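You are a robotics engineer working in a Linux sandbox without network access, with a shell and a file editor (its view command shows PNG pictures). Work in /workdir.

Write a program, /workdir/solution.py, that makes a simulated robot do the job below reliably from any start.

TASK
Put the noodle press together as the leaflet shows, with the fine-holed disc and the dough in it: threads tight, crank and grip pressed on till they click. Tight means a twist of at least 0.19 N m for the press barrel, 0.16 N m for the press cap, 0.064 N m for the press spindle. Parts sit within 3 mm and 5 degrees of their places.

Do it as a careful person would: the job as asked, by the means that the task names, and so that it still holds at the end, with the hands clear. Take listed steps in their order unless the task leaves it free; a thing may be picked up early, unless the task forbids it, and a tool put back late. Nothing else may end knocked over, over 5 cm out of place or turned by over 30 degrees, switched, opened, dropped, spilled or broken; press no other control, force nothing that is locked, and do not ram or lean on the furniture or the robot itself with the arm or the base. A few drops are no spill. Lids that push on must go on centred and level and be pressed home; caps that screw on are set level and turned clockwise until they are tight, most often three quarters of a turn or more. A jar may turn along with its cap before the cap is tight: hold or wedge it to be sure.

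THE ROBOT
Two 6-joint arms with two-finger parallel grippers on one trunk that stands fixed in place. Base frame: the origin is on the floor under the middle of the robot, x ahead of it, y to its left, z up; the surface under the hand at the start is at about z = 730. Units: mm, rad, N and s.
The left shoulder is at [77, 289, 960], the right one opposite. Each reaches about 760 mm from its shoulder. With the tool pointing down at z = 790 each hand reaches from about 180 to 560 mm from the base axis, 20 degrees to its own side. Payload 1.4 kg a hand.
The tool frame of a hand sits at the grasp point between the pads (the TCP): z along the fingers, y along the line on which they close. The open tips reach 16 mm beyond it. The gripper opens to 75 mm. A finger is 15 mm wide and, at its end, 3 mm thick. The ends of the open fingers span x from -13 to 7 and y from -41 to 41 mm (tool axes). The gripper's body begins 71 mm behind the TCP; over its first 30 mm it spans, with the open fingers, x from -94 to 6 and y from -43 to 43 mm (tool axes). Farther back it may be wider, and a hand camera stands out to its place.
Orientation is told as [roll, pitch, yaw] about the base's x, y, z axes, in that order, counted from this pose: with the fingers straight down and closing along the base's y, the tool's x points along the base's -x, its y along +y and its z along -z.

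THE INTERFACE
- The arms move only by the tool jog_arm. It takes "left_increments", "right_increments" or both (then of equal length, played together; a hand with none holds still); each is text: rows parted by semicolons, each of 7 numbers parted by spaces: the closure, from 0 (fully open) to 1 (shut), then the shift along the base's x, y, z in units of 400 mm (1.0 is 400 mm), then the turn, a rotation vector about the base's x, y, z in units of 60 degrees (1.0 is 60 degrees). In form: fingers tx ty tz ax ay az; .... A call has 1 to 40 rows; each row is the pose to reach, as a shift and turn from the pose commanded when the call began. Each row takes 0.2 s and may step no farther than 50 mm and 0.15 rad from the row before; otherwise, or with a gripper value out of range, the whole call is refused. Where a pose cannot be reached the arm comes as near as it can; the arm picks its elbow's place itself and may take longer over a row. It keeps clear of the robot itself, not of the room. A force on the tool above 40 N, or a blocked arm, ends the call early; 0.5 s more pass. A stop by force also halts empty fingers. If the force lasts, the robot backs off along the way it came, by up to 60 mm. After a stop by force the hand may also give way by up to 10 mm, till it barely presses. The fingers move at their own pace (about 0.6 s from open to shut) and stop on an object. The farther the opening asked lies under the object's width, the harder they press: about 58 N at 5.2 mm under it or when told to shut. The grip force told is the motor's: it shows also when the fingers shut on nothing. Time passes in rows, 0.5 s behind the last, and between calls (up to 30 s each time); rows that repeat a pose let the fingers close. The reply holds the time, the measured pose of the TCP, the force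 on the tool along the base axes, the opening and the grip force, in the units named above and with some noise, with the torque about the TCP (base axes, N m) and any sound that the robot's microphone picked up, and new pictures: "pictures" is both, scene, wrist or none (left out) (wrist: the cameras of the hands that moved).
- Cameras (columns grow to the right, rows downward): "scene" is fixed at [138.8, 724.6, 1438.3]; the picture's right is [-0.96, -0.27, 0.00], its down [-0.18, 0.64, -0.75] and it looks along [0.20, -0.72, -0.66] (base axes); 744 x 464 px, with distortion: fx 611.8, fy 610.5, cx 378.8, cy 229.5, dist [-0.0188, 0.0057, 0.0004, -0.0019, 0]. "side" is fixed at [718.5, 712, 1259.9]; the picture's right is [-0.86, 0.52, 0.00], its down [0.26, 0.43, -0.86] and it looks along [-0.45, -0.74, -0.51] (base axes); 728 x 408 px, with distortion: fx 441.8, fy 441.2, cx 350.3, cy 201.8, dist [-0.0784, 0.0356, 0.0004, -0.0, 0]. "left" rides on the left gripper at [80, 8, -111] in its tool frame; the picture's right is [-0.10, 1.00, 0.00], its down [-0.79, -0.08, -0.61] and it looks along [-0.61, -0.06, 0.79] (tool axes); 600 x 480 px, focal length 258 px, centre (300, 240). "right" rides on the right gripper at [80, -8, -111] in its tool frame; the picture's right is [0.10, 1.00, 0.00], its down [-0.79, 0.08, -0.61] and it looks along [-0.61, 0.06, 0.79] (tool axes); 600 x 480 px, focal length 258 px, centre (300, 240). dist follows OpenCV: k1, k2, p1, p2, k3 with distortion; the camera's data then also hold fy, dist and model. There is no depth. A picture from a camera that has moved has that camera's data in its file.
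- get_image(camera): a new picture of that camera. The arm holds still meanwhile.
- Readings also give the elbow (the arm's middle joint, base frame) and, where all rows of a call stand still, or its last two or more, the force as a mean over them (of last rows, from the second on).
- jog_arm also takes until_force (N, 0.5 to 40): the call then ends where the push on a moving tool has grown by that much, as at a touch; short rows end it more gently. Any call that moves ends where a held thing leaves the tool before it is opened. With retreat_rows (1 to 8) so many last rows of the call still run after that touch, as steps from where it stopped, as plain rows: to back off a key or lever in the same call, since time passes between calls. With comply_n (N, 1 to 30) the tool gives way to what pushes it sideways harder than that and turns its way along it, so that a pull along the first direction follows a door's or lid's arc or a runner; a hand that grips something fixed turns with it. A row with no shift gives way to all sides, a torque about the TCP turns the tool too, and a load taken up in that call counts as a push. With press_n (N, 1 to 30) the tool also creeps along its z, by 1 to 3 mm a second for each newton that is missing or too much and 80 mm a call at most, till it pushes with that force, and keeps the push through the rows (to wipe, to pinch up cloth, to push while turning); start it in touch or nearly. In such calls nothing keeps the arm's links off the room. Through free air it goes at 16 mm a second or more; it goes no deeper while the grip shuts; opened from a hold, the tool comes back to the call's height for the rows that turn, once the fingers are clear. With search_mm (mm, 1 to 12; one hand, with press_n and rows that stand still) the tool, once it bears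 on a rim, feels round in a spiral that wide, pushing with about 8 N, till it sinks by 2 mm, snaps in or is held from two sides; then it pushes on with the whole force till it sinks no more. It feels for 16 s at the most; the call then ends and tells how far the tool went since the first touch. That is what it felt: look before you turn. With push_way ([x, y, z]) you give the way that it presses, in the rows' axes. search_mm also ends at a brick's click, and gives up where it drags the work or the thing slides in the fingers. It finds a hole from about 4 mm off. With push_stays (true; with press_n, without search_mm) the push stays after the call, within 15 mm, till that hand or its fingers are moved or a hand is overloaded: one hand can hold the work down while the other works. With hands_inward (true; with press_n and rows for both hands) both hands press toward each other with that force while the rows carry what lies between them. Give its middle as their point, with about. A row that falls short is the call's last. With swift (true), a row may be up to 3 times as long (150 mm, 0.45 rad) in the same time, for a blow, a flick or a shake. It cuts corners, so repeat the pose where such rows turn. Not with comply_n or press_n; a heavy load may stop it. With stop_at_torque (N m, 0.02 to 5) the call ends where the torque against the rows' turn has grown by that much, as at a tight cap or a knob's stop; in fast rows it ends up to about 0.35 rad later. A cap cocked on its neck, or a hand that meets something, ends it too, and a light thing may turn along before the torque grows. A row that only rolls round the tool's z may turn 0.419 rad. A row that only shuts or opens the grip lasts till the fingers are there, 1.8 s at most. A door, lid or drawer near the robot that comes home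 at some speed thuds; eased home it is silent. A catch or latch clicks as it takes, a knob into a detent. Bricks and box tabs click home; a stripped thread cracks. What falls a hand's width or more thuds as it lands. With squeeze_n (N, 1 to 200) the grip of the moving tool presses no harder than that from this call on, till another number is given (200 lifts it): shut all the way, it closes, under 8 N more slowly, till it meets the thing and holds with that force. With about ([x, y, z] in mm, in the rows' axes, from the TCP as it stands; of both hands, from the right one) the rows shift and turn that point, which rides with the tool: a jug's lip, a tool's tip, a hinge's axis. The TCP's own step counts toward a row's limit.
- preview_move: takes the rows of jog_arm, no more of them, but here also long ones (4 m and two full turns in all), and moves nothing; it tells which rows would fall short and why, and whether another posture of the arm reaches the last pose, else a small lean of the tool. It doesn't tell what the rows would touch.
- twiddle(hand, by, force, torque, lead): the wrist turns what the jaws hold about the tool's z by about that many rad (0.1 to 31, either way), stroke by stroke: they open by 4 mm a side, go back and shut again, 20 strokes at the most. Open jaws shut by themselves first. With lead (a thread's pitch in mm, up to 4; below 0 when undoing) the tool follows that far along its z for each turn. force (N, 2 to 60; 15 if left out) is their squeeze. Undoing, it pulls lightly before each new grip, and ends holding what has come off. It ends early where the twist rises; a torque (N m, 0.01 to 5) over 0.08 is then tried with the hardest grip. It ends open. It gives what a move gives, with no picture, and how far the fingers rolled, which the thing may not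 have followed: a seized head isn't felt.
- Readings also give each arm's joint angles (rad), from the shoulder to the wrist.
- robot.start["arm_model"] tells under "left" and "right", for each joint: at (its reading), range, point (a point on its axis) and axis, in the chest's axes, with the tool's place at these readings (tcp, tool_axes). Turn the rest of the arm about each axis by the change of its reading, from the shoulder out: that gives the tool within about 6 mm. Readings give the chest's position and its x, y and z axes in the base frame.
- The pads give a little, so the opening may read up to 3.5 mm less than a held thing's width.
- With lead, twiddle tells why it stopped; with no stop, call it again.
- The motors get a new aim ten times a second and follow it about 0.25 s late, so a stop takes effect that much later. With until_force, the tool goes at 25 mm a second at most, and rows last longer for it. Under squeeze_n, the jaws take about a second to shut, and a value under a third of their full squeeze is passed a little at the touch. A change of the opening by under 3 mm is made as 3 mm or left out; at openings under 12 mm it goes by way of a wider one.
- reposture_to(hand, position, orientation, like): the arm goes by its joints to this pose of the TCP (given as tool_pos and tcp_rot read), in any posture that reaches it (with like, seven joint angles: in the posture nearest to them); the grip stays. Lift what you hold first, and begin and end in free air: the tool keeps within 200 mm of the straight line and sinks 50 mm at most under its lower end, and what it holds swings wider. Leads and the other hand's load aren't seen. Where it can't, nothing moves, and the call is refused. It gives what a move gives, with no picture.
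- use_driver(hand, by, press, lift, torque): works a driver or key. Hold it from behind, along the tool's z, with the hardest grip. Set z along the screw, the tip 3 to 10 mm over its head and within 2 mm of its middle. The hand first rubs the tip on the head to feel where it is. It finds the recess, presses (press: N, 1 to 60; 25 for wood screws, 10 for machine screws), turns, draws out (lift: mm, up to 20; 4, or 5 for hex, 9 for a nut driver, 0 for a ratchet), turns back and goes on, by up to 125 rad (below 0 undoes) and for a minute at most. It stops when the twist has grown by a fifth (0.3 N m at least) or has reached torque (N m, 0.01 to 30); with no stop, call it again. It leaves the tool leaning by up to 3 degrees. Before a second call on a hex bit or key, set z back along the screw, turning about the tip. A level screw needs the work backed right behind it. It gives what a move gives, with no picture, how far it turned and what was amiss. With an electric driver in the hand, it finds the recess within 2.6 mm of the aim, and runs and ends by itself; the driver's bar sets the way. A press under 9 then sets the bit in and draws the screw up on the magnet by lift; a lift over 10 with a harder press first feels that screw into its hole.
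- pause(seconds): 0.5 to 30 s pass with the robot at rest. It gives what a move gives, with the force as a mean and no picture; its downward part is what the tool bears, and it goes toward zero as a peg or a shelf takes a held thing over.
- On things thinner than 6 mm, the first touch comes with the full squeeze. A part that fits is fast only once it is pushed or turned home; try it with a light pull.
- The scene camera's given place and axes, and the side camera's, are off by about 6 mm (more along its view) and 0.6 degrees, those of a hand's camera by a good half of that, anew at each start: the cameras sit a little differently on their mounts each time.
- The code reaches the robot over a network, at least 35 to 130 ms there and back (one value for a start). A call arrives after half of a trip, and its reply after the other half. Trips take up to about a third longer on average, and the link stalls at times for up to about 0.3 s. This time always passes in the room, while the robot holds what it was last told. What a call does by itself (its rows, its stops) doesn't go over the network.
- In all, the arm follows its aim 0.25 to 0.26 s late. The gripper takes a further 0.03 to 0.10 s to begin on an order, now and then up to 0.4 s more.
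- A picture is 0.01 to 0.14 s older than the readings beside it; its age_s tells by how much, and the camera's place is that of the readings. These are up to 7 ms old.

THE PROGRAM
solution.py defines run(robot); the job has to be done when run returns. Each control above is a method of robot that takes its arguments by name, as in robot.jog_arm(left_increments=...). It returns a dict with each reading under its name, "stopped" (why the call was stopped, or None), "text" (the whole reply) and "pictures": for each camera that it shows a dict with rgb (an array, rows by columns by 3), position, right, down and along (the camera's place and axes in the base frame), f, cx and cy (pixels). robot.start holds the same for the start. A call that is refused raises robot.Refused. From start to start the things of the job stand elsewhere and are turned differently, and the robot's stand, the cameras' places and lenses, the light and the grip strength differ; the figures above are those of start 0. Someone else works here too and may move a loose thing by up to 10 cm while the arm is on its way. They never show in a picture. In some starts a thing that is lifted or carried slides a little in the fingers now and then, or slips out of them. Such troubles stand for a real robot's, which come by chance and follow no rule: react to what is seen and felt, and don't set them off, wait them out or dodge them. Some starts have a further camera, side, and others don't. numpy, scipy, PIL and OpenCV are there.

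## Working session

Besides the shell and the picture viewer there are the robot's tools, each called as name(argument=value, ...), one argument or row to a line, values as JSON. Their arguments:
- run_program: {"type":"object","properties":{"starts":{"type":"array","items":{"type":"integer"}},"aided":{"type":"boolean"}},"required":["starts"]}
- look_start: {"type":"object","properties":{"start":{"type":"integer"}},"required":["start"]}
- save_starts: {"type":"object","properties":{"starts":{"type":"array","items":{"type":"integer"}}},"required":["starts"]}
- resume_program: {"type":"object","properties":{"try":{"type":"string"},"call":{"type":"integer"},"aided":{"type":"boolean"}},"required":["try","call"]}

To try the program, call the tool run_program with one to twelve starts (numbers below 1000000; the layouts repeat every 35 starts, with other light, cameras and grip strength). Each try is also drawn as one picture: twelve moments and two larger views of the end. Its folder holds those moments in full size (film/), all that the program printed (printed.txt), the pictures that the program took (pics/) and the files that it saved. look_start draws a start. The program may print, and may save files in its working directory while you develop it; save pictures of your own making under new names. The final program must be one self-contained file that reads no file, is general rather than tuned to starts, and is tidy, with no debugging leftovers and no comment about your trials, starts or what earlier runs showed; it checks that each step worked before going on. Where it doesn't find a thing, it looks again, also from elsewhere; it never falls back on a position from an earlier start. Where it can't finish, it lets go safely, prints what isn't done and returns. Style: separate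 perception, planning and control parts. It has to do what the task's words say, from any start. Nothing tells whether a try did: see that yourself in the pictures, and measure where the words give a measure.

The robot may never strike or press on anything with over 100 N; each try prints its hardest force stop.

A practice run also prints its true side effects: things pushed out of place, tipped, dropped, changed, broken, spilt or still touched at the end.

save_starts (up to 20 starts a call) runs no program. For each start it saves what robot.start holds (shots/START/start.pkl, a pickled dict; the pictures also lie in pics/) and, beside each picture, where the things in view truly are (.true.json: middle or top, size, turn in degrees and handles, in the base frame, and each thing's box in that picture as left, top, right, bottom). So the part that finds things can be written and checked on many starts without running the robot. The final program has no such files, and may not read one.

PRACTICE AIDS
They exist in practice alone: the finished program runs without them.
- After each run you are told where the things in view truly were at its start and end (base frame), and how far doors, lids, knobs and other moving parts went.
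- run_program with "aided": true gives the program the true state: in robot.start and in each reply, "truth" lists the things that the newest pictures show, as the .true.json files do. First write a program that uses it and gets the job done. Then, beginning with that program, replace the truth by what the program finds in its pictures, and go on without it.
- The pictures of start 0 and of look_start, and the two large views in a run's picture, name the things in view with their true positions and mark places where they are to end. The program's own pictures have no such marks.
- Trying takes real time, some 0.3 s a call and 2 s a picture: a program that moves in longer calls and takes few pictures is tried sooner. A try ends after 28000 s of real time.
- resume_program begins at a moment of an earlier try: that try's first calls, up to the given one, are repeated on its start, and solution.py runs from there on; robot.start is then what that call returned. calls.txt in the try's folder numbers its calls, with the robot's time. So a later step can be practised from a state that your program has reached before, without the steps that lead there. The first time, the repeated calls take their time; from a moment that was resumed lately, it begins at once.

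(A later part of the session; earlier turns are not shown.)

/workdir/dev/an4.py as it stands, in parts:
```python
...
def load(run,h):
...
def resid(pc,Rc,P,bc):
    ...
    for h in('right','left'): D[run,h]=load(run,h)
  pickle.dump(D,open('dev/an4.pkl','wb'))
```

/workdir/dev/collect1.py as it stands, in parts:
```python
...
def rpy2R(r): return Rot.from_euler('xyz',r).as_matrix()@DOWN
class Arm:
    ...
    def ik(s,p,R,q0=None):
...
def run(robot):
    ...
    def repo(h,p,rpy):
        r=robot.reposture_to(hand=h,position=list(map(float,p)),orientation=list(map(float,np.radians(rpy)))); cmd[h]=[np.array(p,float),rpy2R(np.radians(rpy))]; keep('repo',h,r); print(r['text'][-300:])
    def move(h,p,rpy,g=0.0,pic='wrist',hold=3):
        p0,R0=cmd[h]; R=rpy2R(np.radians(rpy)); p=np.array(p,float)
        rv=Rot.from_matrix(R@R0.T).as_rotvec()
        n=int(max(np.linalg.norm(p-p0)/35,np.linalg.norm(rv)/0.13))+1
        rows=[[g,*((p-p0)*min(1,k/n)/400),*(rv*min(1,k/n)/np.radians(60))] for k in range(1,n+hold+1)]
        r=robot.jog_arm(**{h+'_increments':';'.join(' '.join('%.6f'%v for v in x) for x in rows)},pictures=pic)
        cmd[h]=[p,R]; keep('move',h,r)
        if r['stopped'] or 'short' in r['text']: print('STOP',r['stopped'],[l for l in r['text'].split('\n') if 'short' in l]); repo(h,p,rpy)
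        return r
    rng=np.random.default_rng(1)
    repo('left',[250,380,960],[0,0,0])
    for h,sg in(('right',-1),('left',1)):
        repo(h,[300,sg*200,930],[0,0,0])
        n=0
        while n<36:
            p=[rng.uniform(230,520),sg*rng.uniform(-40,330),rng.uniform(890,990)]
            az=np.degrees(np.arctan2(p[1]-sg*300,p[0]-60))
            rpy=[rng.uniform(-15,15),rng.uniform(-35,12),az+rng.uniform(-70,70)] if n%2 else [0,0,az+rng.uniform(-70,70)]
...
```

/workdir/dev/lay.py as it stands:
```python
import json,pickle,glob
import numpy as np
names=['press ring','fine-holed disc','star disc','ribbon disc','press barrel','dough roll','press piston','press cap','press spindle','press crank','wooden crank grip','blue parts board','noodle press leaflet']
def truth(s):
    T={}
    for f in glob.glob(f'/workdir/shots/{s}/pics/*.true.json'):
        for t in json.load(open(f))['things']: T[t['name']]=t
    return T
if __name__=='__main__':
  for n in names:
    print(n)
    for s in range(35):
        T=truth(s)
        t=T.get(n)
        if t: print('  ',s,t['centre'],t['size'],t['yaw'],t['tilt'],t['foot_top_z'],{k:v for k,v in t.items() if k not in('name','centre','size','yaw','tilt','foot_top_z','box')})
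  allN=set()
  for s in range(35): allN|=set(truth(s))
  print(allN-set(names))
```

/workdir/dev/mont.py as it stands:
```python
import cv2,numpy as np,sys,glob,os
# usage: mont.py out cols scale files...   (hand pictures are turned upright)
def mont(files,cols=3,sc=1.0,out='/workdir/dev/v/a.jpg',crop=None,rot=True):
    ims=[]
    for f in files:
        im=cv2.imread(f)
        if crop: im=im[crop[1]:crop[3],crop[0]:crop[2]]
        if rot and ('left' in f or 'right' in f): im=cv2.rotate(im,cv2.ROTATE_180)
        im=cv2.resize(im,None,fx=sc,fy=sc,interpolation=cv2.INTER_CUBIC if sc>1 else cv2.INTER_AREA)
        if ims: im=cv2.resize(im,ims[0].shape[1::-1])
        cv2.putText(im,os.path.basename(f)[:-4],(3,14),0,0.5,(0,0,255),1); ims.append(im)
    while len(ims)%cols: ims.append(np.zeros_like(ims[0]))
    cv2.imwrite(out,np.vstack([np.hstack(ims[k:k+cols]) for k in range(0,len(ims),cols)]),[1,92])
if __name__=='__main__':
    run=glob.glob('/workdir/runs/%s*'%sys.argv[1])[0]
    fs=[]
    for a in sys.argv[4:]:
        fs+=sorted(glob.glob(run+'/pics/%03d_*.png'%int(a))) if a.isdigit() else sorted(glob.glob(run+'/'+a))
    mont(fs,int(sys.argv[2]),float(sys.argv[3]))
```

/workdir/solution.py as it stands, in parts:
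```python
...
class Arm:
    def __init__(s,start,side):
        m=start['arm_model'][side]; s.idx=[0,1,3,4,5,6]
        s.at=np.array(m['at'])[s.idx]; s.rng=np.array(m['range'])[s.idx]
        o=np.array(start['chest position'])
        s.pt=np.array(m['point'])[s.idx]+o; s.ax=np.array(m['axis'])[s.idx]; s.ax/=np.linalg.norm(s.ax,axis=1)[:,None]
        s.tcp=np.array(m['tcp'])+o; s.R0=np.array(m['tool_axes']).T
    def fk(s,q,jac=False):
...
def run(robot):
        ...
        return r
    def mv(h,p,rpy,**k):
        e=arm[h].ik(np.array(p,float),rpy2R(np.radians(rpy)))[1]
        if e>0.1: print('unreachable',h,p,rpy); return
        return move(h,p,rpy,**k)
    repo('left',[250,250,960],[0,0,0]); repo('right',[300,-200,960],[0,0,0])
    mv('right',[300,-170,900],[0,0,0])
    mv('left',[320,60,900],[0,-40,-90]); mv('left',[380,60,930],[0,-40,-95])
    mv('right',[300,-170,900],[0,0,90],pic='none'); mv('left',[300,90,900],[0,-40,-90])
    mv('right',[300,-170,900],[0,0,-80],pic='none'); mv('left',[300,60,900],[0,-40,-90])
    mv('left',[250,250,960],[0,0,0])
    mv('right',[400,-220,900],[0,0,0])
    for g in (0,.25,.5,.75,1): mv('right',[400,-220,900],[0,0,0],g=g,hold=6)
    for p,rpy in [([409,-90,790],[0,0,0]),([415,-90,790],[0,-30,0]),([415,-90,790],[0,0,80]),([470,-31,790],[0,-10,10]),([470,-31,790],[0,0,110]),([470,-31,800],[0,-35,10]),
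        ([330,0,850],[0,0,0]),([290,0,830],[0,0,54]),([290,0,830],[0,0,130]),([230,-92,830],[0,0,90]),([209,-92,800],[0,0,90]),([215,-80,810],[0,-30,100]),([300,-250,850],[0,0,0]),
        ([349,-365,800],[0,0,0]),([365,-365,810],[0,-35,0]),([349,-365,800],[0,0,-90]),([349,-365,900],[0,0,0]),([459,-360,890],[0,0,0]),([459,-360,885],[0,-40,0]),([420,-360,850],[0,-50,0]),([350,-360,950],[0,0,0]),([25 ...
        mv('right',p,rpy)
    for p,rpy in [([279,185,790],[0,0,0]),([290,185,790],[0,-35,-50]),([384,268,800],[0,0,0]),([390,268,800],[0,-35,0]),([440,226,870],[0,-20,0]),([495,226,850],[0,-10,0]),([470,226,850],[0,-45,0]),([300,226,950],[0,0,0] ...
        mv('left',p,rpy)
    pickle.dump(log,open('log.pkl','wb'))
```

View /workdir/dev/v/a.jpg

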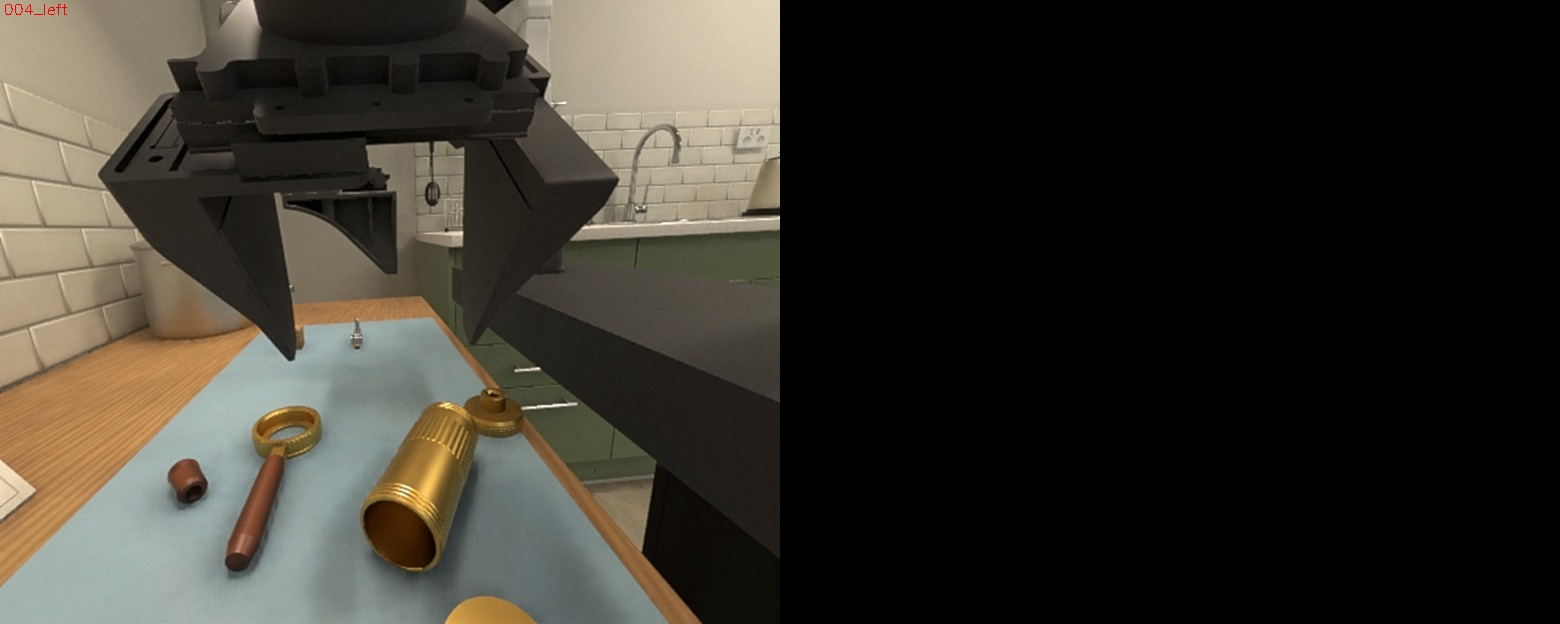

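```bash
cd /workdir; python3 - <<'E'
src=open('dev/collect1.py').read()
head=src[:src.index("    rng=np.random.default_rng(1)")].replace("; print(r['text'][-300:])","")
body='''    def mv(h,p,rpy,**k):
        e=arm[h].ik(np.array(p,float),rpy2R(np.radians(rpy)))[1]
        if e>0.1: print('unreachable',h,p,rpy); return
        try: return move(h,p,rpy,**k)
        except robot.Refused as x: print(x)
    repo('left',[250,250,960],[0,0,0]); repo('right',[300,-200,960],[0,0,0])
    mv('right',[300,-170,880],[0,0,0])
    mv('left',[300,40,950],[0,-70,-65]); mv('left',[320,20,1010],[0,-75,-70])
    mv('right',[300,-170,880],[0,0,90],pic='none'); mv('left',[280,60,950],[0,-70,-65])
    mv('right',[300,-170,880],[0,0,-80],pic='none'); mv('left',[280,60,950],[0,-70,-65])
    mv('left',[250,330,960],[0,0,0])
    mv('right',[400,-220,900],[0,0,0])
    for g in (0,.25,.5,.75,1): mv('right',[400,-220,900],[0,0,0],g=g,hold=6)
    for p,rpy in [([409,-90,790],[0,0,0]),([415,-90,790],[0,-30,0]),([415,-90,790],[0,0,80]),([470,-31,790],[0,-10,10]),([470,-31,790],[0,0,110]),([470,-31,800],[0,-35,10]),
        ([330,0,850],[0,0,0]),([290,0,830],[0,0,54]),([290,0,830],[0,0,130]),([260,-92,830],[0,0,90]),([240,-92,800],[0,0,120]),([300,-150,850],[0,0,60]),
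        ([349,-365,800],[0,0,0]),([365,-365,810],[0,-35,0]),([349,-365,800],[0,0,-90]),([349,-365,900],[0,0,0]),([459,-360,890],[0,0,0]),([459,-360,885],[0,-40,0]),([420,-360,850],[0,-50,0]),([350,-360,950],[0,0,0]),([300,-300,900],[0,0,0])]:
        mv('right',p,rpy)
    P=[]
    def prev(h,p,rpy):
        p0,R0=cmd[h]; R=rpy2R(np.radians(rpy)); p=np.array(p,float)
        rv=Rot.from_matrix(R@R0.T).as_rotvec()
        a=np.array([320,p[1],p[2]]); rows=[[0,*((a-p0)/400),*(rv/np.radians(60))],[0,*((p-p0)/400),*(rv/np.radians(60))]]
        t=robot.preview_move(**{h+'_increments':';'.join(' '.join('%.6f'%v for v in x) for x in rows)})['text']
        P.append((h,p,rpy,t))
    for z in (750,790,830,870,910,960):
        for y,yaw,pit in ((-100,0,0),(-100,90,0),(-100,140,0),(-100,0,-40),(0,0,0),(0,90,0),(-300,0,0),(-300,90,0),(-450,0,0)):
            prev('right',[100,y,z],[0,pit,yaw])
    for p,rpy in [([279,185,790],[0,0,0]),([290,185,790],[0,-35,-50]),([384,268,800],[0,0,0]),([390,268,800],[0,-35,0]),([440,226,870],[0,-20,0]),([495,226,850],[0,-10,0]),([470,226,850],[0,-45,0]),([300,226,950],[0,0,0])]:
        mv('left',p,rpy)
    pickle.dump(log,open('log.pkl','wb')); pickle.dump(P,open('prev.pkl','wb'))
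'''
open('solution.py','w').write(head+body)
E
```

```text
(no output)
```

run_program(
  starts=[0],
  aided=true,
)

```text
start 0: the program ran to its end; ended at 119 s after 100 calls; force stops 0; side effects: none; picture: runs/006_start0/film.png
truly, at the start (base frame, mm): fine-holed disc middle [279.0, 185.0, 753.0], turned -90.0 degrees; dough roll middle [495.0, 226.0, 783.0], turned -161.0 degrees; press piston middle [384.0, 268.0, 754.0], turned 86.0 degrees; press barrel middle [290.0, 0.0, 767.0], turned 54.0 degrees; press cap middle [209.0, -92.0, 757.0], turned 25.0 degrees; press spindle middle [459.0, -360.0, 801.0], turned -90.0 degrees; press crank middle [349.0, -365.0, 764.0], turned -90.0 degrees; wooden crank grip middle [472.0, -31.0, 753.0], turned 129.0 degrees; star disc middle [279.0, 100.0, 753.0], turned -90.0 degrees; blue parts board middle [369.0, -70.0, 753.0], turned -90.0 degrees; press ring middle [409.0, -40.0, 751.0], turned -90.0 degrees; ribbon disc middle [279.0, 270.0, 753.0], turned -90.0 degrees; noodle press leaflet middle [701.0, 155.0, 863.0], turned -88.0 degrees
truly, at the end (base frame, mm): fine-holed disc middle [279.0, 185.0, 753.0], turned -90.0 degrees; dough roll middle [495.0, 226.0, 783.0], turned -161.0 degrees; press piston middle [384.0, 268.0, 754.0], turned 86.0 degrees; press barrel middle [290.0, 0.0, 767.0], turned 54.0 degrees; press cap middle [209.0, -92.0, 757.0], turned 25.0 degrees; press spindle middle [459.0, -360.0, 801.0], turned -90.0 degrees; press crank middle [349.0, -365.0, 764.0], turned -90.0 degrees; wooden crank grip middle [472.0, -31.0, 753.0], turned 129.0 degrees; ribbon disc middle [279.0, 270.0, 753.0], turned -90.0 degrees; star disc middle [279.0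, 100.0, 753.0], turned -90.0 degrees; blue parts board middle [369.0, -70.0, 753.0], turned -90.0 degrees; press ring middle [409.0, -40.0, 751.0], turned -90.0 degrees; noodle press leaflet middle [701.0, 155.0, 863.0], turned -88.0 degrees
STOP None ["right hand out of reach, approached as far as the arm can: row 4 (row 4: the arm would meet the robot's body; short by 5.0 mm and 0.07 rad)"]
it found no way there; nothing moved
```

```bash
cd /workdir; python3 - <<'E'
import pickle,re,cv2,numpy as np
P=pickle.load(open('runs/006_start0/prev.pkl','rb'))
for k in range(9):
    o=[]
    for h,p,rpy,t in P[k::9]:
        m=re.search(r'row (\d): ([^;]*); short by ([\d.]+)',t)
        o.append('%d:%s%s'%(p[2],'' if m is None else ('%d'%(100+float(m[3])) if m[1]=='2' else 'R1'),'' if m is None or 'body' in m[2] else '('+m[2][:14]+')'))
    print(P[k][1][1],P[k][2],o)
L=pickle.load(open('runs/006_start0/log.pkl','rb'))
ims=[cv2.rotate(cv2.imdecode(d['pictures']['left']['rgb'],1),cv2.ROTATE_180)[200:] for d in L[1:11] if 'left' in d['pictures']][:4]
ims=[np.clip(255*(i/255.)**0.55,0,255).astype(np.uint8) for i in ims]
cv2.imwrite('dev/v/a.jpg',cv2.resize(np.vstack([np.hstack(ims[:2]),np.hstack(ims[2:4])]),None,fx=1.4,fy=1.4,interpolation=cv2.INTER_CUBIC))
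E
```

```text
-100.0 [0, 0, 0] ['750:174', '790:174', '830:173', '870:', '910:', '960:']
-100.0 [0, 0, 90] ['750:221', '790:221', '830:206', '870:', '910:', '960:']
-100.0 [0, 0, 140] ['750:265', '790:264', '830:216', '870:', '910:', '960:']
-100.0 [0, -40, 0] ['750:313', '790:315', '830:194', '870:157', '910:', '960:']
0.0 [0, 0, 0] ['750:176', '790:176', '830:173', '870:', '910:', '960:']
0.0 [0, 0, 90] ['750:221', '790:221', '830:206', '870:', '910:', '960:']
-300.0 [0, 0, 0] ['750:199', '790:210', '830:221', '870:213', '910:184', '960:122']
-300.0 [0, 0, 90] ['750:221', '790:221', '830:206', '870:182', '910:179', '960:162']
-450.0 [0, 0, 0] ['750:160', '790:158', '830:158', '870:', '910:', '960:']
```

View /workdir/dev/v/a.jpg

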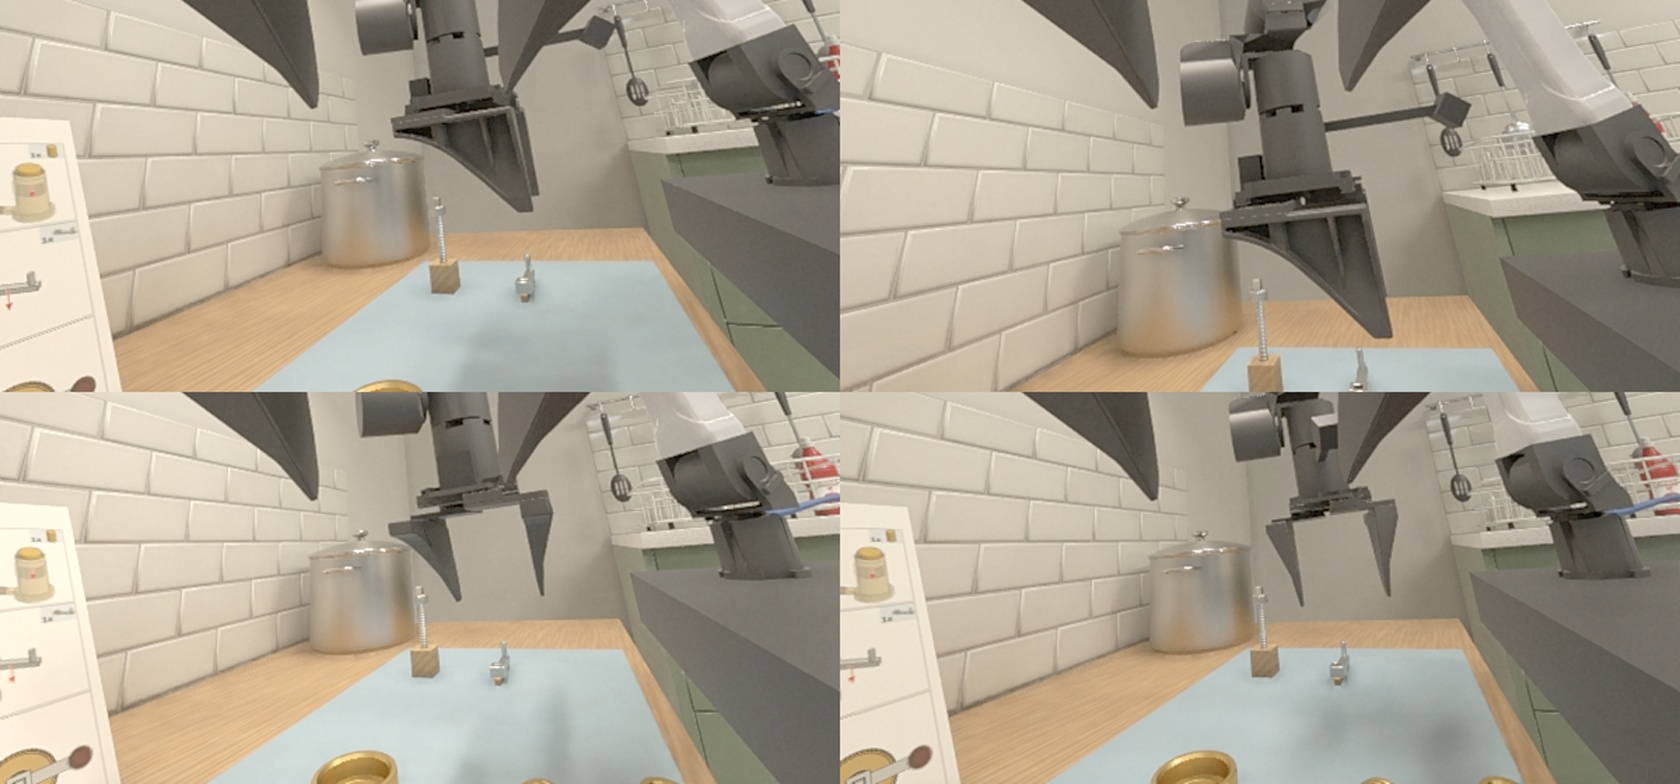

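```bash
cd /workdir; mkdir -p src; cat > src/10_geometry.py <<'E'
# =============================================================================
# Geometry
# =============================================================================

X, Y, Z = np.eye(3)
FINGERS_DOWN = np.diag([-1.0, 1.0, -1.0])


def unit(v):
    v = np.asarray(v, float)
    return v / (np.linalg.norm(v, axis=-1, keepdims=True) + 1e-12)


def wrap(angle, period=2 * np.pi):
    return (angle + period / 2) % period - period / 2


def turn(vector):
    """Rotation matrices for rotation vectors (any leading shape)."""
    v = np.asarray(vector, float)
    angle = np.linalg.norm(v, axis=-1)[..., None, None]
    k = np.zeros(v.shape[:-1] + (3, 3))
    k[..., 2, 1], k[..., 0, 2], k[..., 1, 0] = np.moveaxis(unit(v), -1, 0)
    k -= np.swapaxes(k, -1, -2).copy()
    return np.eye(3) + np.sin(angle) * k + (1 - np.cos(angle)) * (k @ k)


def turn_vector(rotation):
    return Rotation.from_matrix(rotation).as_rotvec()


def turn_onto(a, b):
    """The smallest rotation that takes direction a to direction b."""
    a, b = unit(a), unit(b)
    axis = np.cross(a, b)
    if np.linalg.norm(axis) < 1e-9:
        axis = np.cross(a, X if abs(a[0]) < 0.9 else Y)
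    return turn(unit(axis) * angle_between(a, b))


def angle_between(a, b):
    return float(np.arccos(np.clip(unit(a) @ unit(b), -1, 1)))


def heading(v):
    return np.arctan2(v[..., 1], v[..., 0])


def level(angle):
    """The horizontal direction with this heading."""
    return np.stack([np.cos(angle), np.sin(angle), np.zeros_like(angle)], -1)


def pose(position=(0, 0, 0), rotation=np.eye(3)):
    position = np.asarray(position, float)
    out = np.zeros(np.broadcast_shapes(position.shape[:-1], rotation.shape[:-2]) + (4, 4))
    out[..., :3, :3], out[..., :3, 3], out[..., 3, 3] = rotation, position, 1
    return out


def inverse(T):
    back = np.swapaxes(T[..., :3, :3], -1, -2)
    return pose(-np.einsum("...ij,...j->...i", back, T[..., :3, 3]), back)


def place(T, points):
    """Points (n, 3) given in the frame(s) T, in the outer frame."""
    return points @ np.swapaxes(T[..., :3, :3], -1, -2) + T[..., None, :3, 3]


def shifted(T, offset):
    return pose(T[..., :3, 3] + offset, T[..., :3, :3])


def turned(T, vector, about):
    """The pose T turned about a point of the outer frame."""
    rotation = turn(vector)
    return pose(about - rotation @ np.asarray(about, float), rotation) @ T


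def nudged(T, step):
    """The pose T after a shift and turn (6 numbers) in its own axes."""
    return T @ pose(step[..., :3], turn(step[..., 3:]))


def blend(A, B, shares):
    """Poses on the straight way from A to B."""
    shares = np.asarray(shares, float)[:, None]
    spin = turn(shares * turn_vector(B[:3, :3] @ A[:3, :3].T))
    return pose(A[:3, 3] + shares * (B[:3, 3] - A[:3, 3]), spin @ A[:3, :3])


def gap(A, B):
    """Distance and angle between two poses."""
    return (float(np.linalg.norm(A[:3, 3] - B[:3, 3])),
            float(np.linalg.norm(turn_vector(A[:3, :3] @ B[:3, :3].T))))


def hand_axes(yaw, pitch=0.0):
    """Tool axes with the fingers leaning by pitch toward the heading yaw, jaws level."""
    yaw, pitch = np.broadcast_arrays(np.asarray(yaw, float), np.asarray(pitch, float))
    return turn(yaw[..., None] * Z) @ turn(-pitch[..., None] * Y) @ FINGERS_DOWN


class Chain:
    """Forward and inverse kinematics of one arm, from the robot's description of it."""

    MOVING = [0, 1, 3, 4, 5, 6]
    LINK_KG = np.array([0.0, 1.4, 1.0, 0.45, 0.35, 0.7])

    def __init__(self, start, side):
        model = start["arm_model"][side]
        chest = np.array(start["chest position"])
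        self.zero = np.array(model["at"])[self.MOVING]
        self.low, self.high = np.array(model["range"])[self.MOVING].T
        self.points = np.array(model["point"])[self.MOVING] + chest
        self.axes = unit(np.array(model["axis"])[self.MOVING])
        tool_axes = Rotation.from_matrix(np.array(model["tool_axes"]).T).as_matrix()
        self.tool = pose(np.array(model["tcp"]) + chest, tool_axes)
        self.base = self.points[0]
        along = (self.points[4] - self.points[5]) @ self.axes[5]
        self.wrist = self.points[5] + along * self.axes[5]

    def links(self, q):
        """How each link has moved from the described posture: (..., 6, 4, 4)."""
        spin = turn((np.asarray(q) - self.zero)[..., None] * self.axes)
        out = pose(self.points - np.einsum("...ij,...j->...i", spin, self.points), spin)
        for j in range(1, 6):
            out[..., j, :, :] = out[..., j - 1, :, :] @ out[..., j, :, :]
        return out

    def fk(self, q):
        return self.links(q)[..., 5, :, :] @ self.tool

    def joints(self, q):
        """A point on each joint's axis, the axes, and the tool's pose."""
        links = self.links(q)
        spin = links[..., :3, :3]
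        return (np.einsum("...ij,...j->...i", spin, self.points) + links[..., :3, 3],
                np.einsum("...ij,...j->...i", spin, self.axes), links[..., 5, :, :] @ self.tool)

    def gravity(self, q, load=0.0):
        """Torques (N m) of the arm's weight and of a downward load (N) at the TCP."""
        points, axes, tool = self.joints(q)
        ends = np.concatenate([points[..., 1:, :], (points[..., 5, :] + 60 * tool[..., :3, 2])[..., None, :]], -2)
        weights = 9.81 * self.LINK_KG
        moment = np.cumsum((weights[:, None] * (points + ends) / 2)[..., ::-1, :], -2)[..., ::-1, :]
        moment = moment + np.asarray(load)[..., None, None] * tool[..., None, :3, 3]
        carried = np.cumsum(weights[::-1])[::-1] + np.asarray(load)[..., None]
        return 1e-3 * np.sum(axes * np.cross(moment - carried[..., None] * points, -Z), -1)

    def ik(self, T):
        """Joint angles for tool poses, elbow up; NaN where the arm is too short."""
        def about(axis, a, b):
            return np.arctan2(np.cross(a, b) @ axis, np.sum(a * b, -1) - (a @ axis) * (b @ axis))

        def rotated(axis, angle, v):
            return np.einsum("...ij,...j->...i", turn(angle[..., None] * axis), v)

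        def in_range(j, angle):
            middle = (self.low[j] + self.high[j]) / 2 - self.zero[j]
            return middle + wrap(angle - middle)

        a, p = self.axes, self.points
        n = a[1]
        motion = T @ inverse(self.tool)
        wrist = place(motion, self.wrist[None])[..., 0, :]
        t1 = in_range(0, about(a[0], self.wrist - p[0], wrist - p[0]))
        wrist = p[0] + rotated(a[0], -t1, wrist - p[0])
        rest = turn(-t1[..., None] * a[0]) @ motion[..., :3, :3]
        roll_axis = rest @ a[5]
        peak = np.arctan2(n @ np.cross(a[4], a[5]), n @ a[5])
        t5 = peak - np.sign(peak) * np.arccos(np.clip(roll_axis @ n, -1, 1))
        pitch = about(n, rotated(a[4], t5, a[5]), roll_axis)
        roll = turn(-t5[..., None] * a[4]) @ turn(-pitch[..., None] * n) @ rest
        t6 = in_range(5, about(a[5], a[4], roll @ a[4]))
        reach = wrist - rotated(n, pitch, self.wrist - p[3]) - p[1]
        upper, fore = p[2] - p[1], p[3] - p[2]
        bend = about(n, upper, fore)
        lu, lf = np.linalg.norm(upper), np.linalg.norm(fore)
        with np.errstate(invalid="ignore"):
            t3 = np.arccos((np.sum(reach ** 2, -1) - lu ** 2 - lf ** 2) / (2 * lu * lf)) - bend
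        t2 = about(n, upper + rotated(n, t3, fore), reach)
        return self.zero + np.stack([t1, t2, t3, in_range(3, pitch - t2 - t3), t5, t6], -1)

    def room(self, q):
        """The least distance (rad) of any joint to its end; -1 where there is no posture."""
        return np.nan_to_num(np.minimum(q - self.low, self.high - q).min(-1), nan=-1.0)
E
cat > src/00_head.py <<'E'
"""Puts the noodle press together with a two-armed robot.

Lengths are in mm, angles in rad, forces in N. A pose is a 4x4 matrix in the base frame.
"""
from dataclasses import dataclass, field

import cv2
import numpy as np
from scipy import ndimage
from scipy.optimize import least_squares, linear_sum_assignment
from scipy.spatial.transform import Rotation
E
cat > dev/build.py <<'E'
import sys,glob
def source(extra=None,upto='9'):
    fs=[f for f in sorted(glob.glob('/workdir/src/*.py')) if f.split('/')[-1]<upto]
    s='\n\n\n'.join(open(f).read().strip('\n') for f in fs)+'\n'
    for e in extra or []: s+='\n\n'+open(e).read()
    return s
if __name__=='__main__':
    open('/workdir/solution.py','w').write(source(sys.argv[1:]))
E
cat > dev/lib.py <<'E'
import sys,glob,pickle,os,json,time
sys.path.insert(0,'/workdir/dev')
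for _f in sorted(glob.glob('/workdir/src/*.py')): exec(compile(open(_f).read(),_f,'exec'),globals())
np.set_printoptions(precision=2,suppress=True,linewidth=200)
E
cat > dev/t1.py <<'E'
from lib import *
st=pickle.load(open('shots/3/start.pkl','rb'))
for h in('left','right'):
    c=Chain(st,h); rng=np.random.default_rng(0)
    q=rng.uniform(c.low+.05,c.high-.05,(2000,6)); q[:,2]=rng.uniform(0.1,2.6,2000); q[:,1]=rng.uniform(0,1.5,2000)
    t=time.time();T=c.fk(q); q2=c.ik(T); e=np.abs(q2-q).max(1); print(time.time()-t,np.percentile(e[~np.isnan(e)],[50,80,90,99]),np.isnan(e).sum())
    t=time.time(); print(c.ik(T[0]),q[0],time.time()-t, c.gravity(q[0]),c.gravity(q[:2],np.array([0,5.])))
c=Chain(st,'right')
print('max radial reach (margin 0.08), rows z, cols pitch; then vertical tool with j6=90,112')
r=np.arange(100,800,5.)
for z in (755,790,850,880,920,960,980,1000,1020):
    o=[]
    for yaw,p in [(0,p) for p in(-45,-30,-15,0,15,30,45,60,75)]+[(90,0),(112,0)]:
        T=pose(np.c_[60+r,-300+0*r,z+0*r],hand_axes(np.radians(yaw),np.radians(p))); ok=c.room(c.ik(T))>0.05
        o.append('%3d-%3d'%(r[ok].min(),r[ok].max()) if ok.any() else '   -   ')
    print(z,*o)
E
python3 dev/t1.py
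```

```text
0.0075626373291015625 [0.   0.   0.   0.25] 8
[ 0.97  1.37  1.33 -1.44  2.5   1.66] [ 0.97  1.37  1.33 -1.44  2.5   1.66] 0.0004279613494873047 [ 0.   12.37  4.24  1.12  0.12 -0.  ] [[ 0.   12.37  4.24  1.12  0.12 -0.  ]
 [ 0.   10.73  6.14  0.01 -1.19 -0.1 ]]
0.006235599517822266 [0.   0.   0.   0.25] 14
[ 0.97  1.37  1.33 -1.44  2.5   1.66] [ 0.97  1.37  1.33 -1.44  2.5   1.66] 0.00037097930908203125 [ 0.   12.37  4.24  1.12  0.12 -0.  ] [[ 0.   12.37  4.24  1.12  0.12 -0.  ]
 [ 0.   10.73  6.14  0.01 -1.19 -0.1 ]]
max radial reach (margin 0.08), rows z, cols pitch; then vertical tool with j6=90,112
755 100-270 100-350 100-425 100-490 130-550 200-615 260-675 330-720 475-745 105-530 120-550
790 100-255 100-335 100-415 100-485 105-550 180-610 255-670 305-720 445-750 100-525 100-545
850 100-215 100-300 100-390 100-470 100-535 100-600 195-665 295-720 355-755 100-515 100-530
880 100-185 100-270 100-370 100-455 100-525 100-595 130-660 265-715 340-755 100-500 100-515
920 100-110 100-210 100-325 100-430 100-510 100-580 110-645 180-705 315-750 100-475 100-490
960    -       -    100-255 100-395 100-490 100-560 100-630 160-695 220-745 100-435 110-450
980    -       -       -    100-365 100-475 100-550 100-625 145-690 210-740 120-410 135-425
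1000    -       -       -    120-330 100-460 100-540 100-615 125-680 200-735 160-370 175-390
1020    -       -       -    190-260 100-440 100-525 100-600 125-670 190-730 230-300 245-320
```

```bash
cd /workdir; cat > dev/an6.py <<'E'
# bundle adjustment with point features + board edges: true camera pose per picture
from lib import *
import an4
from scipy.sparse import lil_matrix
D=pickle.load(open('dev/an4.pkl','rb'))
out={}
for key,(a,T,F) in D.items():
    bc=T['blue parts board']['centre']; n=len(F)
    mp=np.mean([f['mp'] for f in F],0); mR=Rotation.from_matrix([f['mR'] for f in F]).mean().as_matrix()
    st=pickle.load(open(f'runs/{key[0]}/log.pkl','rb'))[0]; ch=Chain(st,key[1]); Q=np.array([f['q'] for f in F]); M=pose(mp,mR)
    S=np.array([np.clip(f['D']/np.array([5,14,10,12,7,8])*1e3,-1,1) for f in F]); G=ch.gravity(Q)
    def poses(x): return ch.fk(Q+1e-3*(x[:6]+x[12:18]*(G-G.mean(0))+x[18:24]*S))@pose(x[6:9],turn(x[9:12]*1e-3))@M
    x=np.zeros(24); sig=np.r_[[50]*6,[3]*3,[6]*3,[10]*6,[3]*6]
    for gate in (40,20,10,6,3,2):
        C=poses(x); sel=[]
        for f,c in zip(F,C):
            r=an4.resid(c[:3,3],c[:3,:3],f['P'],bc); k=np.abs(r).argmin(0); ok=np.abs(r).min(0)<gate; ok[np.arange(len(ok))%3>0]=False; sel.append((f['P'][ok],k[ok]))
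        def edge(C): return [an4.resid(c[:3,3],c[:3,:3],P,bc)[k,np.arange(len(k))] for c,(P,k) in zip(C,sel)]
        x=least_squares(lambda x:np.concatenate(edge(poses(x))+[x/sig]),x,loss='cauchy',f_scale=gate/4,max_nfev=6).x
    C=poses(x)
    # features
    gs=[cv2.cvtColor(np.ascontiguousarray(f['rgb']),cv2.COLOR_RGB2GRAY) for f in F]
    mask=cv2.erode((np.median(gs,0)>55).astype(np.uint8),np.ones((15,15)))
    sift=cv2.SIFT_create(1500,contrastThreshold=0.012); K=[sift.detectAndCompute(g,mask) for g in gs]
    U=[np.array([k.pt for k in kp])-0.25 for kp,_ in K]; rays=[unit(np.c_[(u-[300,240])/257.9,np.ones(len(u))]@c[:3,:3].T) for u,c in zip(U,C)]
    pairs=[]; bf=cv2.BFMatcher()
    for i in range(n):
        for j in range(i):
            b=C[i,:3,3]-C[j,:3,3]
            if np.linalg.norm(b)<25: continue
            m=np.array([(p.queryIdx,p.trainIdx) for p,q in bf.knnMatch(K[i][1],K[j][1],2) if p.distance<0.7*q.distance]).reshape(-1,2).astype(int)
            e=257.9*np.sum(unit(np.cross(unit(b),rays[i][m[:,0]]))*rays[j][m[:,1]],1); m=m[np.abs(e)<2.5][:60]
            pairs+=[(i,j,*U[i][u],*U[j][v]) for u,v in m]
    P=np.array(pairs); I,J=P[:,0].astype(int),P[:,1].astype(int)
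    ri=unit(np.c_[(P[:,2:4]-[300,240])/257.9,np.ones(len(P))]); rj=unit(np.c_[(P[:,4:6]-[300,240])/257.9,np.ones(len(P))])
    def epi(C):
        b=unit(C[I,:3,3]-C[J,:3,3]); u=np.einsum('nij,nj->ni',C[I,:3,:3],ri); v=np.einsum('nij,nj->ni',C[J,:3,:3],rj)
        return 257.9*np.sum(np.cross(b,u)*v,1)/np.sqrt((np.cross(b,u)**2).sum(1)+(np.cross(b,v)**2).sum(1))
    out[key]=dict(ch=ch,Q=Q,S=S,M=M,sel=sel,bc=bc,I=I,J=J,ri=ri,rj=rj,x=x)
    print(key,len(P),np.median(np.abs(epi(C))),np.median(np.abs(np.concatenate(edge(C)))))
pickle.dump({k:{a:b for a,b in v.items() if a!='ch'} for k,v in out.items()},open('dev/an6.pkl','wb'))
E
time python3 dev/an6.py
cat > dev/an7.py <<'E'
from lib import *
import an4
A=pickle.load(open('dev/an6.pkl','rb'))
for key,d in A.items():
    globals().update(d); ch=Chain(pickle.load(open(f'runs/{key[0]}/log.pkl','rb'))[0],key[1]); G=ch.gravity(Q); G0=G-G.mean(0); Q0=Q-Q.mean(0); n=len(Q)
    EI=np.concatenate([np.full(len(k),i) for i,(P,k) in enumerate(sel)]); EK=np.concatenate([k for P,k in sel]); EP=np.vstack([P for P,k in sel])
    def res(C,g):
        cx=np.array([300,240])+g[0:2]; f=257.9+g[2]
        def ray(px): 
            u=(px-cx)/f; return unit(np.c_[u*(1+g[3]*1e-2*(u**2).sum(1))[:,None],np.ones(len(u))])
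        pi=ri[:,:2]/ri[:,2:]*257.9+[300,240]; pj=rj[:,:2]/rj[:,2:]*257.9+[300,240]
        b=unit(C[I,:3,3]-C[J,:3,3]); u=np.einsum('nij,nj->ni',C[I,:3,:3],ray(pi)); v=np.einsum('nij,nj->ni',C[J,:3,:3],ray(pj))
        e1=257.9*np.sum(np.cross(b,u)*v,1)/np.sqrt((np.cross(b,u)**2).sum(1)+(np.cross(b,v)**2).sum(1))
        r=np.einsum('nij,nj->ni',C[EI,:3,:3],ray(EP)); ax=EK//2; sg=1-2*(EK%2); pc=C[EI,:3,3]
        e=np.array([bc[0]+g[5],bc[1]+g[6],742.])+np.eye(3)[ax]*(sg*np.array([180,430])[ax])[:,None]
        e[:,2]-=12*(sg*(pc-e)[np.arange(len(ax)),ax]>0)
        nn=unit(np.cross(e-pc,np.eye(3)[1-ax])); nn*=np.sign(np.sum(nn*(e-[bc[0],bc[1],742]),1))[:,None]
        return e1,257.9*np.sum(r*nn,1)+g[4]
    def fit(name,basis,sigs,free=0,cam=0):
        B=np.array(basis); k=len(B)*6
        def dq(x): return 1e-3*(np.einsum('bnj,bj->nj',B,x[:k].reshape(-1,6))+(x[k+13:].reshape(n,6) if free else 0))
        def rr(x): return res(ch.fk(Q+dq(x))@pose(x[k:k+3],turn(x[k+3:k+6]*1e-3))@M,x[k+6:k+13])
        sig=np.r_[np.repeat(sigs,6),[3]*3,[6]*3,[2 if cam else 1e-2]*4,1,.5,.5,[free]*(6*n if free else 0)]
        x=np.zeros(len(sig)); x[:6]=d['x'][:6]; x[k:k+6]=d['x'][6:12]
        for it in range(7):
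            r=np.concatenate(rr(x)); Jm=np.array([(np.concatenate(rr(x+1e-3*e))-r)/1e-3 for e in np.eye(len(x))]).T
            w=0.25/(1+(r/(0.4 if it>1 else 1.5))**2)/0.3**2
            x=x-np.linalg.solve(Jm.T@(Jm*w[:,None])+np.diag(sig**-2.),Jm.T@(w*r)+x/sig**2)
        print(key[0][-1],key[1],name,[round(float(np.median(np.abs(r))),3) for r in rr(x)],*[x[i:i+6].round(1) for i in range(0,k+6,6)],x[k+6:k+13].round(1), x[k+13:].reshape(n,6).std(0).round(1) if free else '')
    one=np.ones_like(Q)
    fit('g,s',[one,G0,S],[40,10,3]); fit('g,s,cam',[one,G0,S],[40,10,3],cam=1); fit('g,s,q',[one,G0,S,Q0],[40,10,3,10],cam=1)
    if key[1]=='right': fit('free',[one,G0,S],[40,10,3],free=3,cam=1)
E
time python3 dev/an7.py
```

```text
('004_start0', 'right') 9181 0.5203973769048251 0.2767543008628318
('004_start0', 'left') 10180 0.5400365542425252 0.3531801010749073
('004_start7', 'right') 13467 0.577122518478473 0.2970521542025557
('004_start7', 'left') 7225 0.5218883130898893 0.3460840453823042
0 right g,s [0.294, 0.184] [  7.1  13.9 -10.   36.6  22.2 -21.3] [ 0.   0.1 -2.4  7.7 20.9  0. ] [-3.2 -1.2 -0.5 -2.5 -1.4 -0.7] [ 1.3 -2.7  2.5  5.8 -3.1  0. ] [-0.  -0.   0.   0.  -0.2 -8.5 -0.9] 
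0 right g,s,cam [0.288, 0.179] [  7.2  12.7  -9.5  37.   22.1 -21.2] [ 0.   0.2 -2.3  8.  22.4  0. ] [-3.2 -1.1 -0.5 -2.5 -1.3 -0.7] [ 1.5 -3.2  3.2  6.3 -2.1  0.1] [-0.4 -0.6  0.1  0.1 -0.2 -8.5 -1. ] 
0 right g,s,q [0.293, 0.18] [  7.1  15.2 -14.2  39.7  22.1 -21.2] [ 0.   1.6 -3.3  8.1  9.   0. ] [-3.1 -1.1 -0.5 -2.5 -1.3 -0.9] [ -1.  -11.8  -0.2  -0.9  -7.2   0.5] [ 1.7 -3.2  3.6  6.3 -2.1  0.1] [-0.4 -0.7  0.1  0.1 -0.2 -8.2 -0.9] 
0 right free [0.172, 0.055] [  6.2  19.4 -11.9  26.3  26.8 -23. ] [ 0.  -0.6  6.7 -5.4  3.7 -0. ] [-4.6 -1.2  0.1 -1.4 -2.2 -0.5] [ 0.4 -3.5  1.5  3.6 -2.   0.1] [-0.5  0.3  0.2  0.  -0.1 -3.1 -0.8] [1.4 0.9 1.2 1.5 2.5 1.4]
0 left g,s [0.3, 0.341] [ -7.   14.3 -11.1  26.8 -11.6 -14.8] [ 0.   0.5 -4.2 14.6  8.   0. ] [-3.7 -1.1 -0.2 -0.6 -1.9 -0.3] [-0.2 -3.6 -0.7  0.3 -0.8  1. ] [-0.  -0.   0.  -0.   0.3 -7.6  0.2] 
0 left g,s,cam [0.301, 0.332] [ -7.   14.2 -11.2  27.4 -11.6 -15. ] [ 0.   0.6 -4.4 15.6 10.3  0. ] [-3.8 -1.1 -0.2 -0.6 -1.8 -0.4] [ 0.2 -3.5 -1.4  0.5 -1.5  1. ] [ 0.   0.2  0.8 -0.1  0.4 -7.8  0.4] 
0 left g,s,q [0.292, 0.313] [ -6.1  18.7 -27.9  38.9 -11.4 -15. ] [ 0.   3.4 -2.1  7.3  0.1  0. ] [-3.7 -1.   0.  -0.3 -1.7 -0.5] [ -1.5 -19.4   4.6  -3.8  -6.2   0. ] [ 0.7 -3.6 -0.1  0.5 -1.2  1. ] [-0.1 -0.1  0.6 -0.  -0.2 -6.3 -0.5] 
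7 right g,s [0.323, 0.369] [-10.6  11.5  -4.2 -11.4 -41.3 -15.4] [ 0.   0.8 -4.8 10.4 12.6 -0. ] [-2.5 -0.6 -0.5 -1.5 -1.4 -0.7] [ 0.  -0.7  0.4 -3.2 -2.5 -0.2] [ 0.  -0.   0.  -0.   1.6 -1.2  1.8] 
7 right g,s,cam [0.321, 0.333] [-11.    9.   -5.1  -8.  -41.3 -15.9] [ 0.   1.  -4.2 12.1 17.7 -0. ] [-2.6 -0.6 -0.5 -1.6 -1.4 -0.8] [ 1.4 -0.4  0.9 -3.3 -0.9 -0.3] [ 0.4 -0.6  0.9 -0.3  1.8 -1.9  1.7] 
7 right g,s,q [0.312, 0.334] [-11.4  13.3  -7.   -9.7 -41.7 -16.3] [ 0.  -0.8 -1.   7.2 -8.4 -0. ] [-2.4 -0.6 -0.5 -1.7 -1.4 -0.8] [ -3.9  10.4  -2.9  -4.1 -14.5  -0.6] [ 1.2 -0.6  0.  -3.2 -1.3 -0.3] [ 0.3 -0.4  1.7 -0.3  2.1 -1.3  2. ] 
7 right free [0.186, 0.089] [ -8.   -2.9   1.2 -13.7 -34.  -13.4] [ 0.   1.9 -7.5 19.   3.7 -0. ] [-1.4 -0.6 -0.4 -1.5 -1.5 -0.2] [ 1.4 -1.3  2.3 -2.2  1.3 -0.1] [-0.1 -0.9  1.2 -0.1  0.5  2.3  0.5] [1.3 2.3 1.5 1.2 2.5 1.6]
7 left g,s [0.299, 0.431] [ 2.1 10.3 -9.2 16.7  5.8 55.2] [ 0.   0.8 -9.2 20.5  6.7  0. ] [-2.3 -1.4 -0.2 -0.5 -1.9 -1.9] [ 3.1  2.6 -5.9 -4.  -5.3 -1.7] [-0.  -0.   0.  -0.   1.4 -4.9 -0.1] 
7 left g,s,cam [0.301, 0.404] [ 2.1  9.5 -8.4 17.1  6.  54.9] [ 0.   0.9 -8.7 21.   9.   0. ] [-2.3 -1.4 -0.3 -0.5 -2.  -2. ] [ 3.5  2.3 -6.  -3.5 -5.1 -1.6] [-0.3  0.   0.4 -0.2  1.5 -5.5 -0.1] 
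7 left g,s,q [0.295, 0.359] [  1.8  18.3 -22.7  24.2   6.2  54.1] [ 0.   2.2 -4.   9.1 -9.4  0. ] [-2.2 -1.3 -0.2 -0.5 -1.9 -1.9] [ -5.  -12.4  -0.5  -8.3 -11.2  -1. ] [ 4.1  2.2 -5.4 -3.1 -4.1 -1.6] [-0.5 -0.5  1.  -0.3  1.7 -4.1 -0.3] 
real	0m39.581s
user	1m9.407s
sys	0m0.990s

real	0m32.368s
user	0m41.761s
sys	0m0.996s
```

```bash
cd /workdir
python3 - <<'E'
import pickle,cv2,numpy as np
L=pickle.load(open('runs/006_start0/log.pkl','rb'))
for i,d in enumerate(L):
    if d['pictures'] and i: print(i,d['hand'][0],np.round(d[d['hand']+'_tool_pos']).astype(int).tolist(),np.degrees(d[d['hand']+'_tcp_rot']).round().astype(int).tolist(),d[d['hand']+'_grip_width'],end=' | ')
ims=[cv2.rotate(cv2.imdecode(L[i]['pictures']['right']['rgb'],1),cv2.ROTATE_180)[60:300,80:540] for i in (12,14,15,16)]
ims=[np.clip(255*(i/255.)**0.6,0,255).astype(np.uint8) for i in ims]
cv2.imwrite('dev/v/a.jpg',cv2.resize(np.vstack([np.hstack(ims[:2]),np.hstack(ims[2:4])]),None,fx=1.7,fy=1.7,interpolation=cv2.INTER_CUBIC))
E
```

```text
3 r [301, -170, 885] [0, -1, 0] 75.0 | 4 l [303, 41, 954] [1, -70, -65] 75.0 | 5 l [319, 21, 1010] [0, -75, -70] 75.0 | 7 l [280, 60, 951] [-2, -70, -63] 75.0 | 9 l [280, 60, 951] [-2, -70, -64] 75.0 | 10 l [249, 327, 958] [-1, 0, -1] 75.0 | 11 r [400, -219, 901] [0, -1, 0] 75.0 | 12 r [400, -219, 901] [0, -1, 0] 75.0 | 13 r [401, -219, 901] [0, -1, 0] 56.0 | 14 r [400, -219, 901] [0, -1, 0] 38.0 | 15 r [400, -219, 901] [0, -1, 0] 19.0 | 16 r [400, -219, 901] [0, -1, 0] 0.0 | 17 r [406, -93, 794] [0, 0, 0] 74.8 | 18 r [413, -92, 784] [0, -29, 0] 74.8 | 19 r [416, -92, 794] [-1, -1, 79] 74.8 | 20 r [470, -28, 794] [1, -11, 10] 74.8 | 21 r [470, -32, 784] [1, 0, 109] 74.8 | 22 r [468, -33, 792] [-1, -34, 11] 74.8 | 23 r [333, -2, 854] [1, -1, 0] 74.8 | 24 r [291, -3, 827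] [0, 1, 53] 74.8 | 25 r [289, -2, 825] [1, 0, 129] 74.8 | 26 r [258, -92, 828] [1, 1, 91] 74.8 | 27 r [246, -95, 808] [1, 1, 109] 74.8 | 28 r [305, -150, 857] [0, 0, 51] 74.8 | 29 r [353, -364, 812] [0, 0, -9] 74.8 | 30 r [371, -364, 818] [7, -33, -12] 74.8 | 31 r [355, -365, 810] [0, -1, -100] 74.8 | 32 r [354, -367, 904] [0, 1, -11] 74.8 | 33 r [466, -363, 903] [0, -1, -10] 74.8 | 34 r [466, -360, 890] [8, -38, -13] 74.8 | 35 r [426, -360, 856] [12, -48, -15] 74.8 | 36 r [356, -360, 961] [0, -1, -11] 74.8 | 37 r [306, -300, 909] [0, 1, -10] 74.8 | 38 l [276, 185, 793] [-1, 1, 0] 75.0 | 39 l [289, 185, 788] [0, -34, -50] 75.0 | 40 l [384, 265, 802] [-1, -1, -1] 75.0 | 41 l [389, 268, 796] [0, -34, 0] 75.0 | 42 l [439, 226, 872] [0, -20, 0] 75.0 | 43 l [496, 224, 855] [0, -11, 0] 75.0 | 44 l [471, 226, 846] [-1, -44, 1] 75.0 | 45 l [300, 230, 946] [1, 1, 0] 75.0 | 
```

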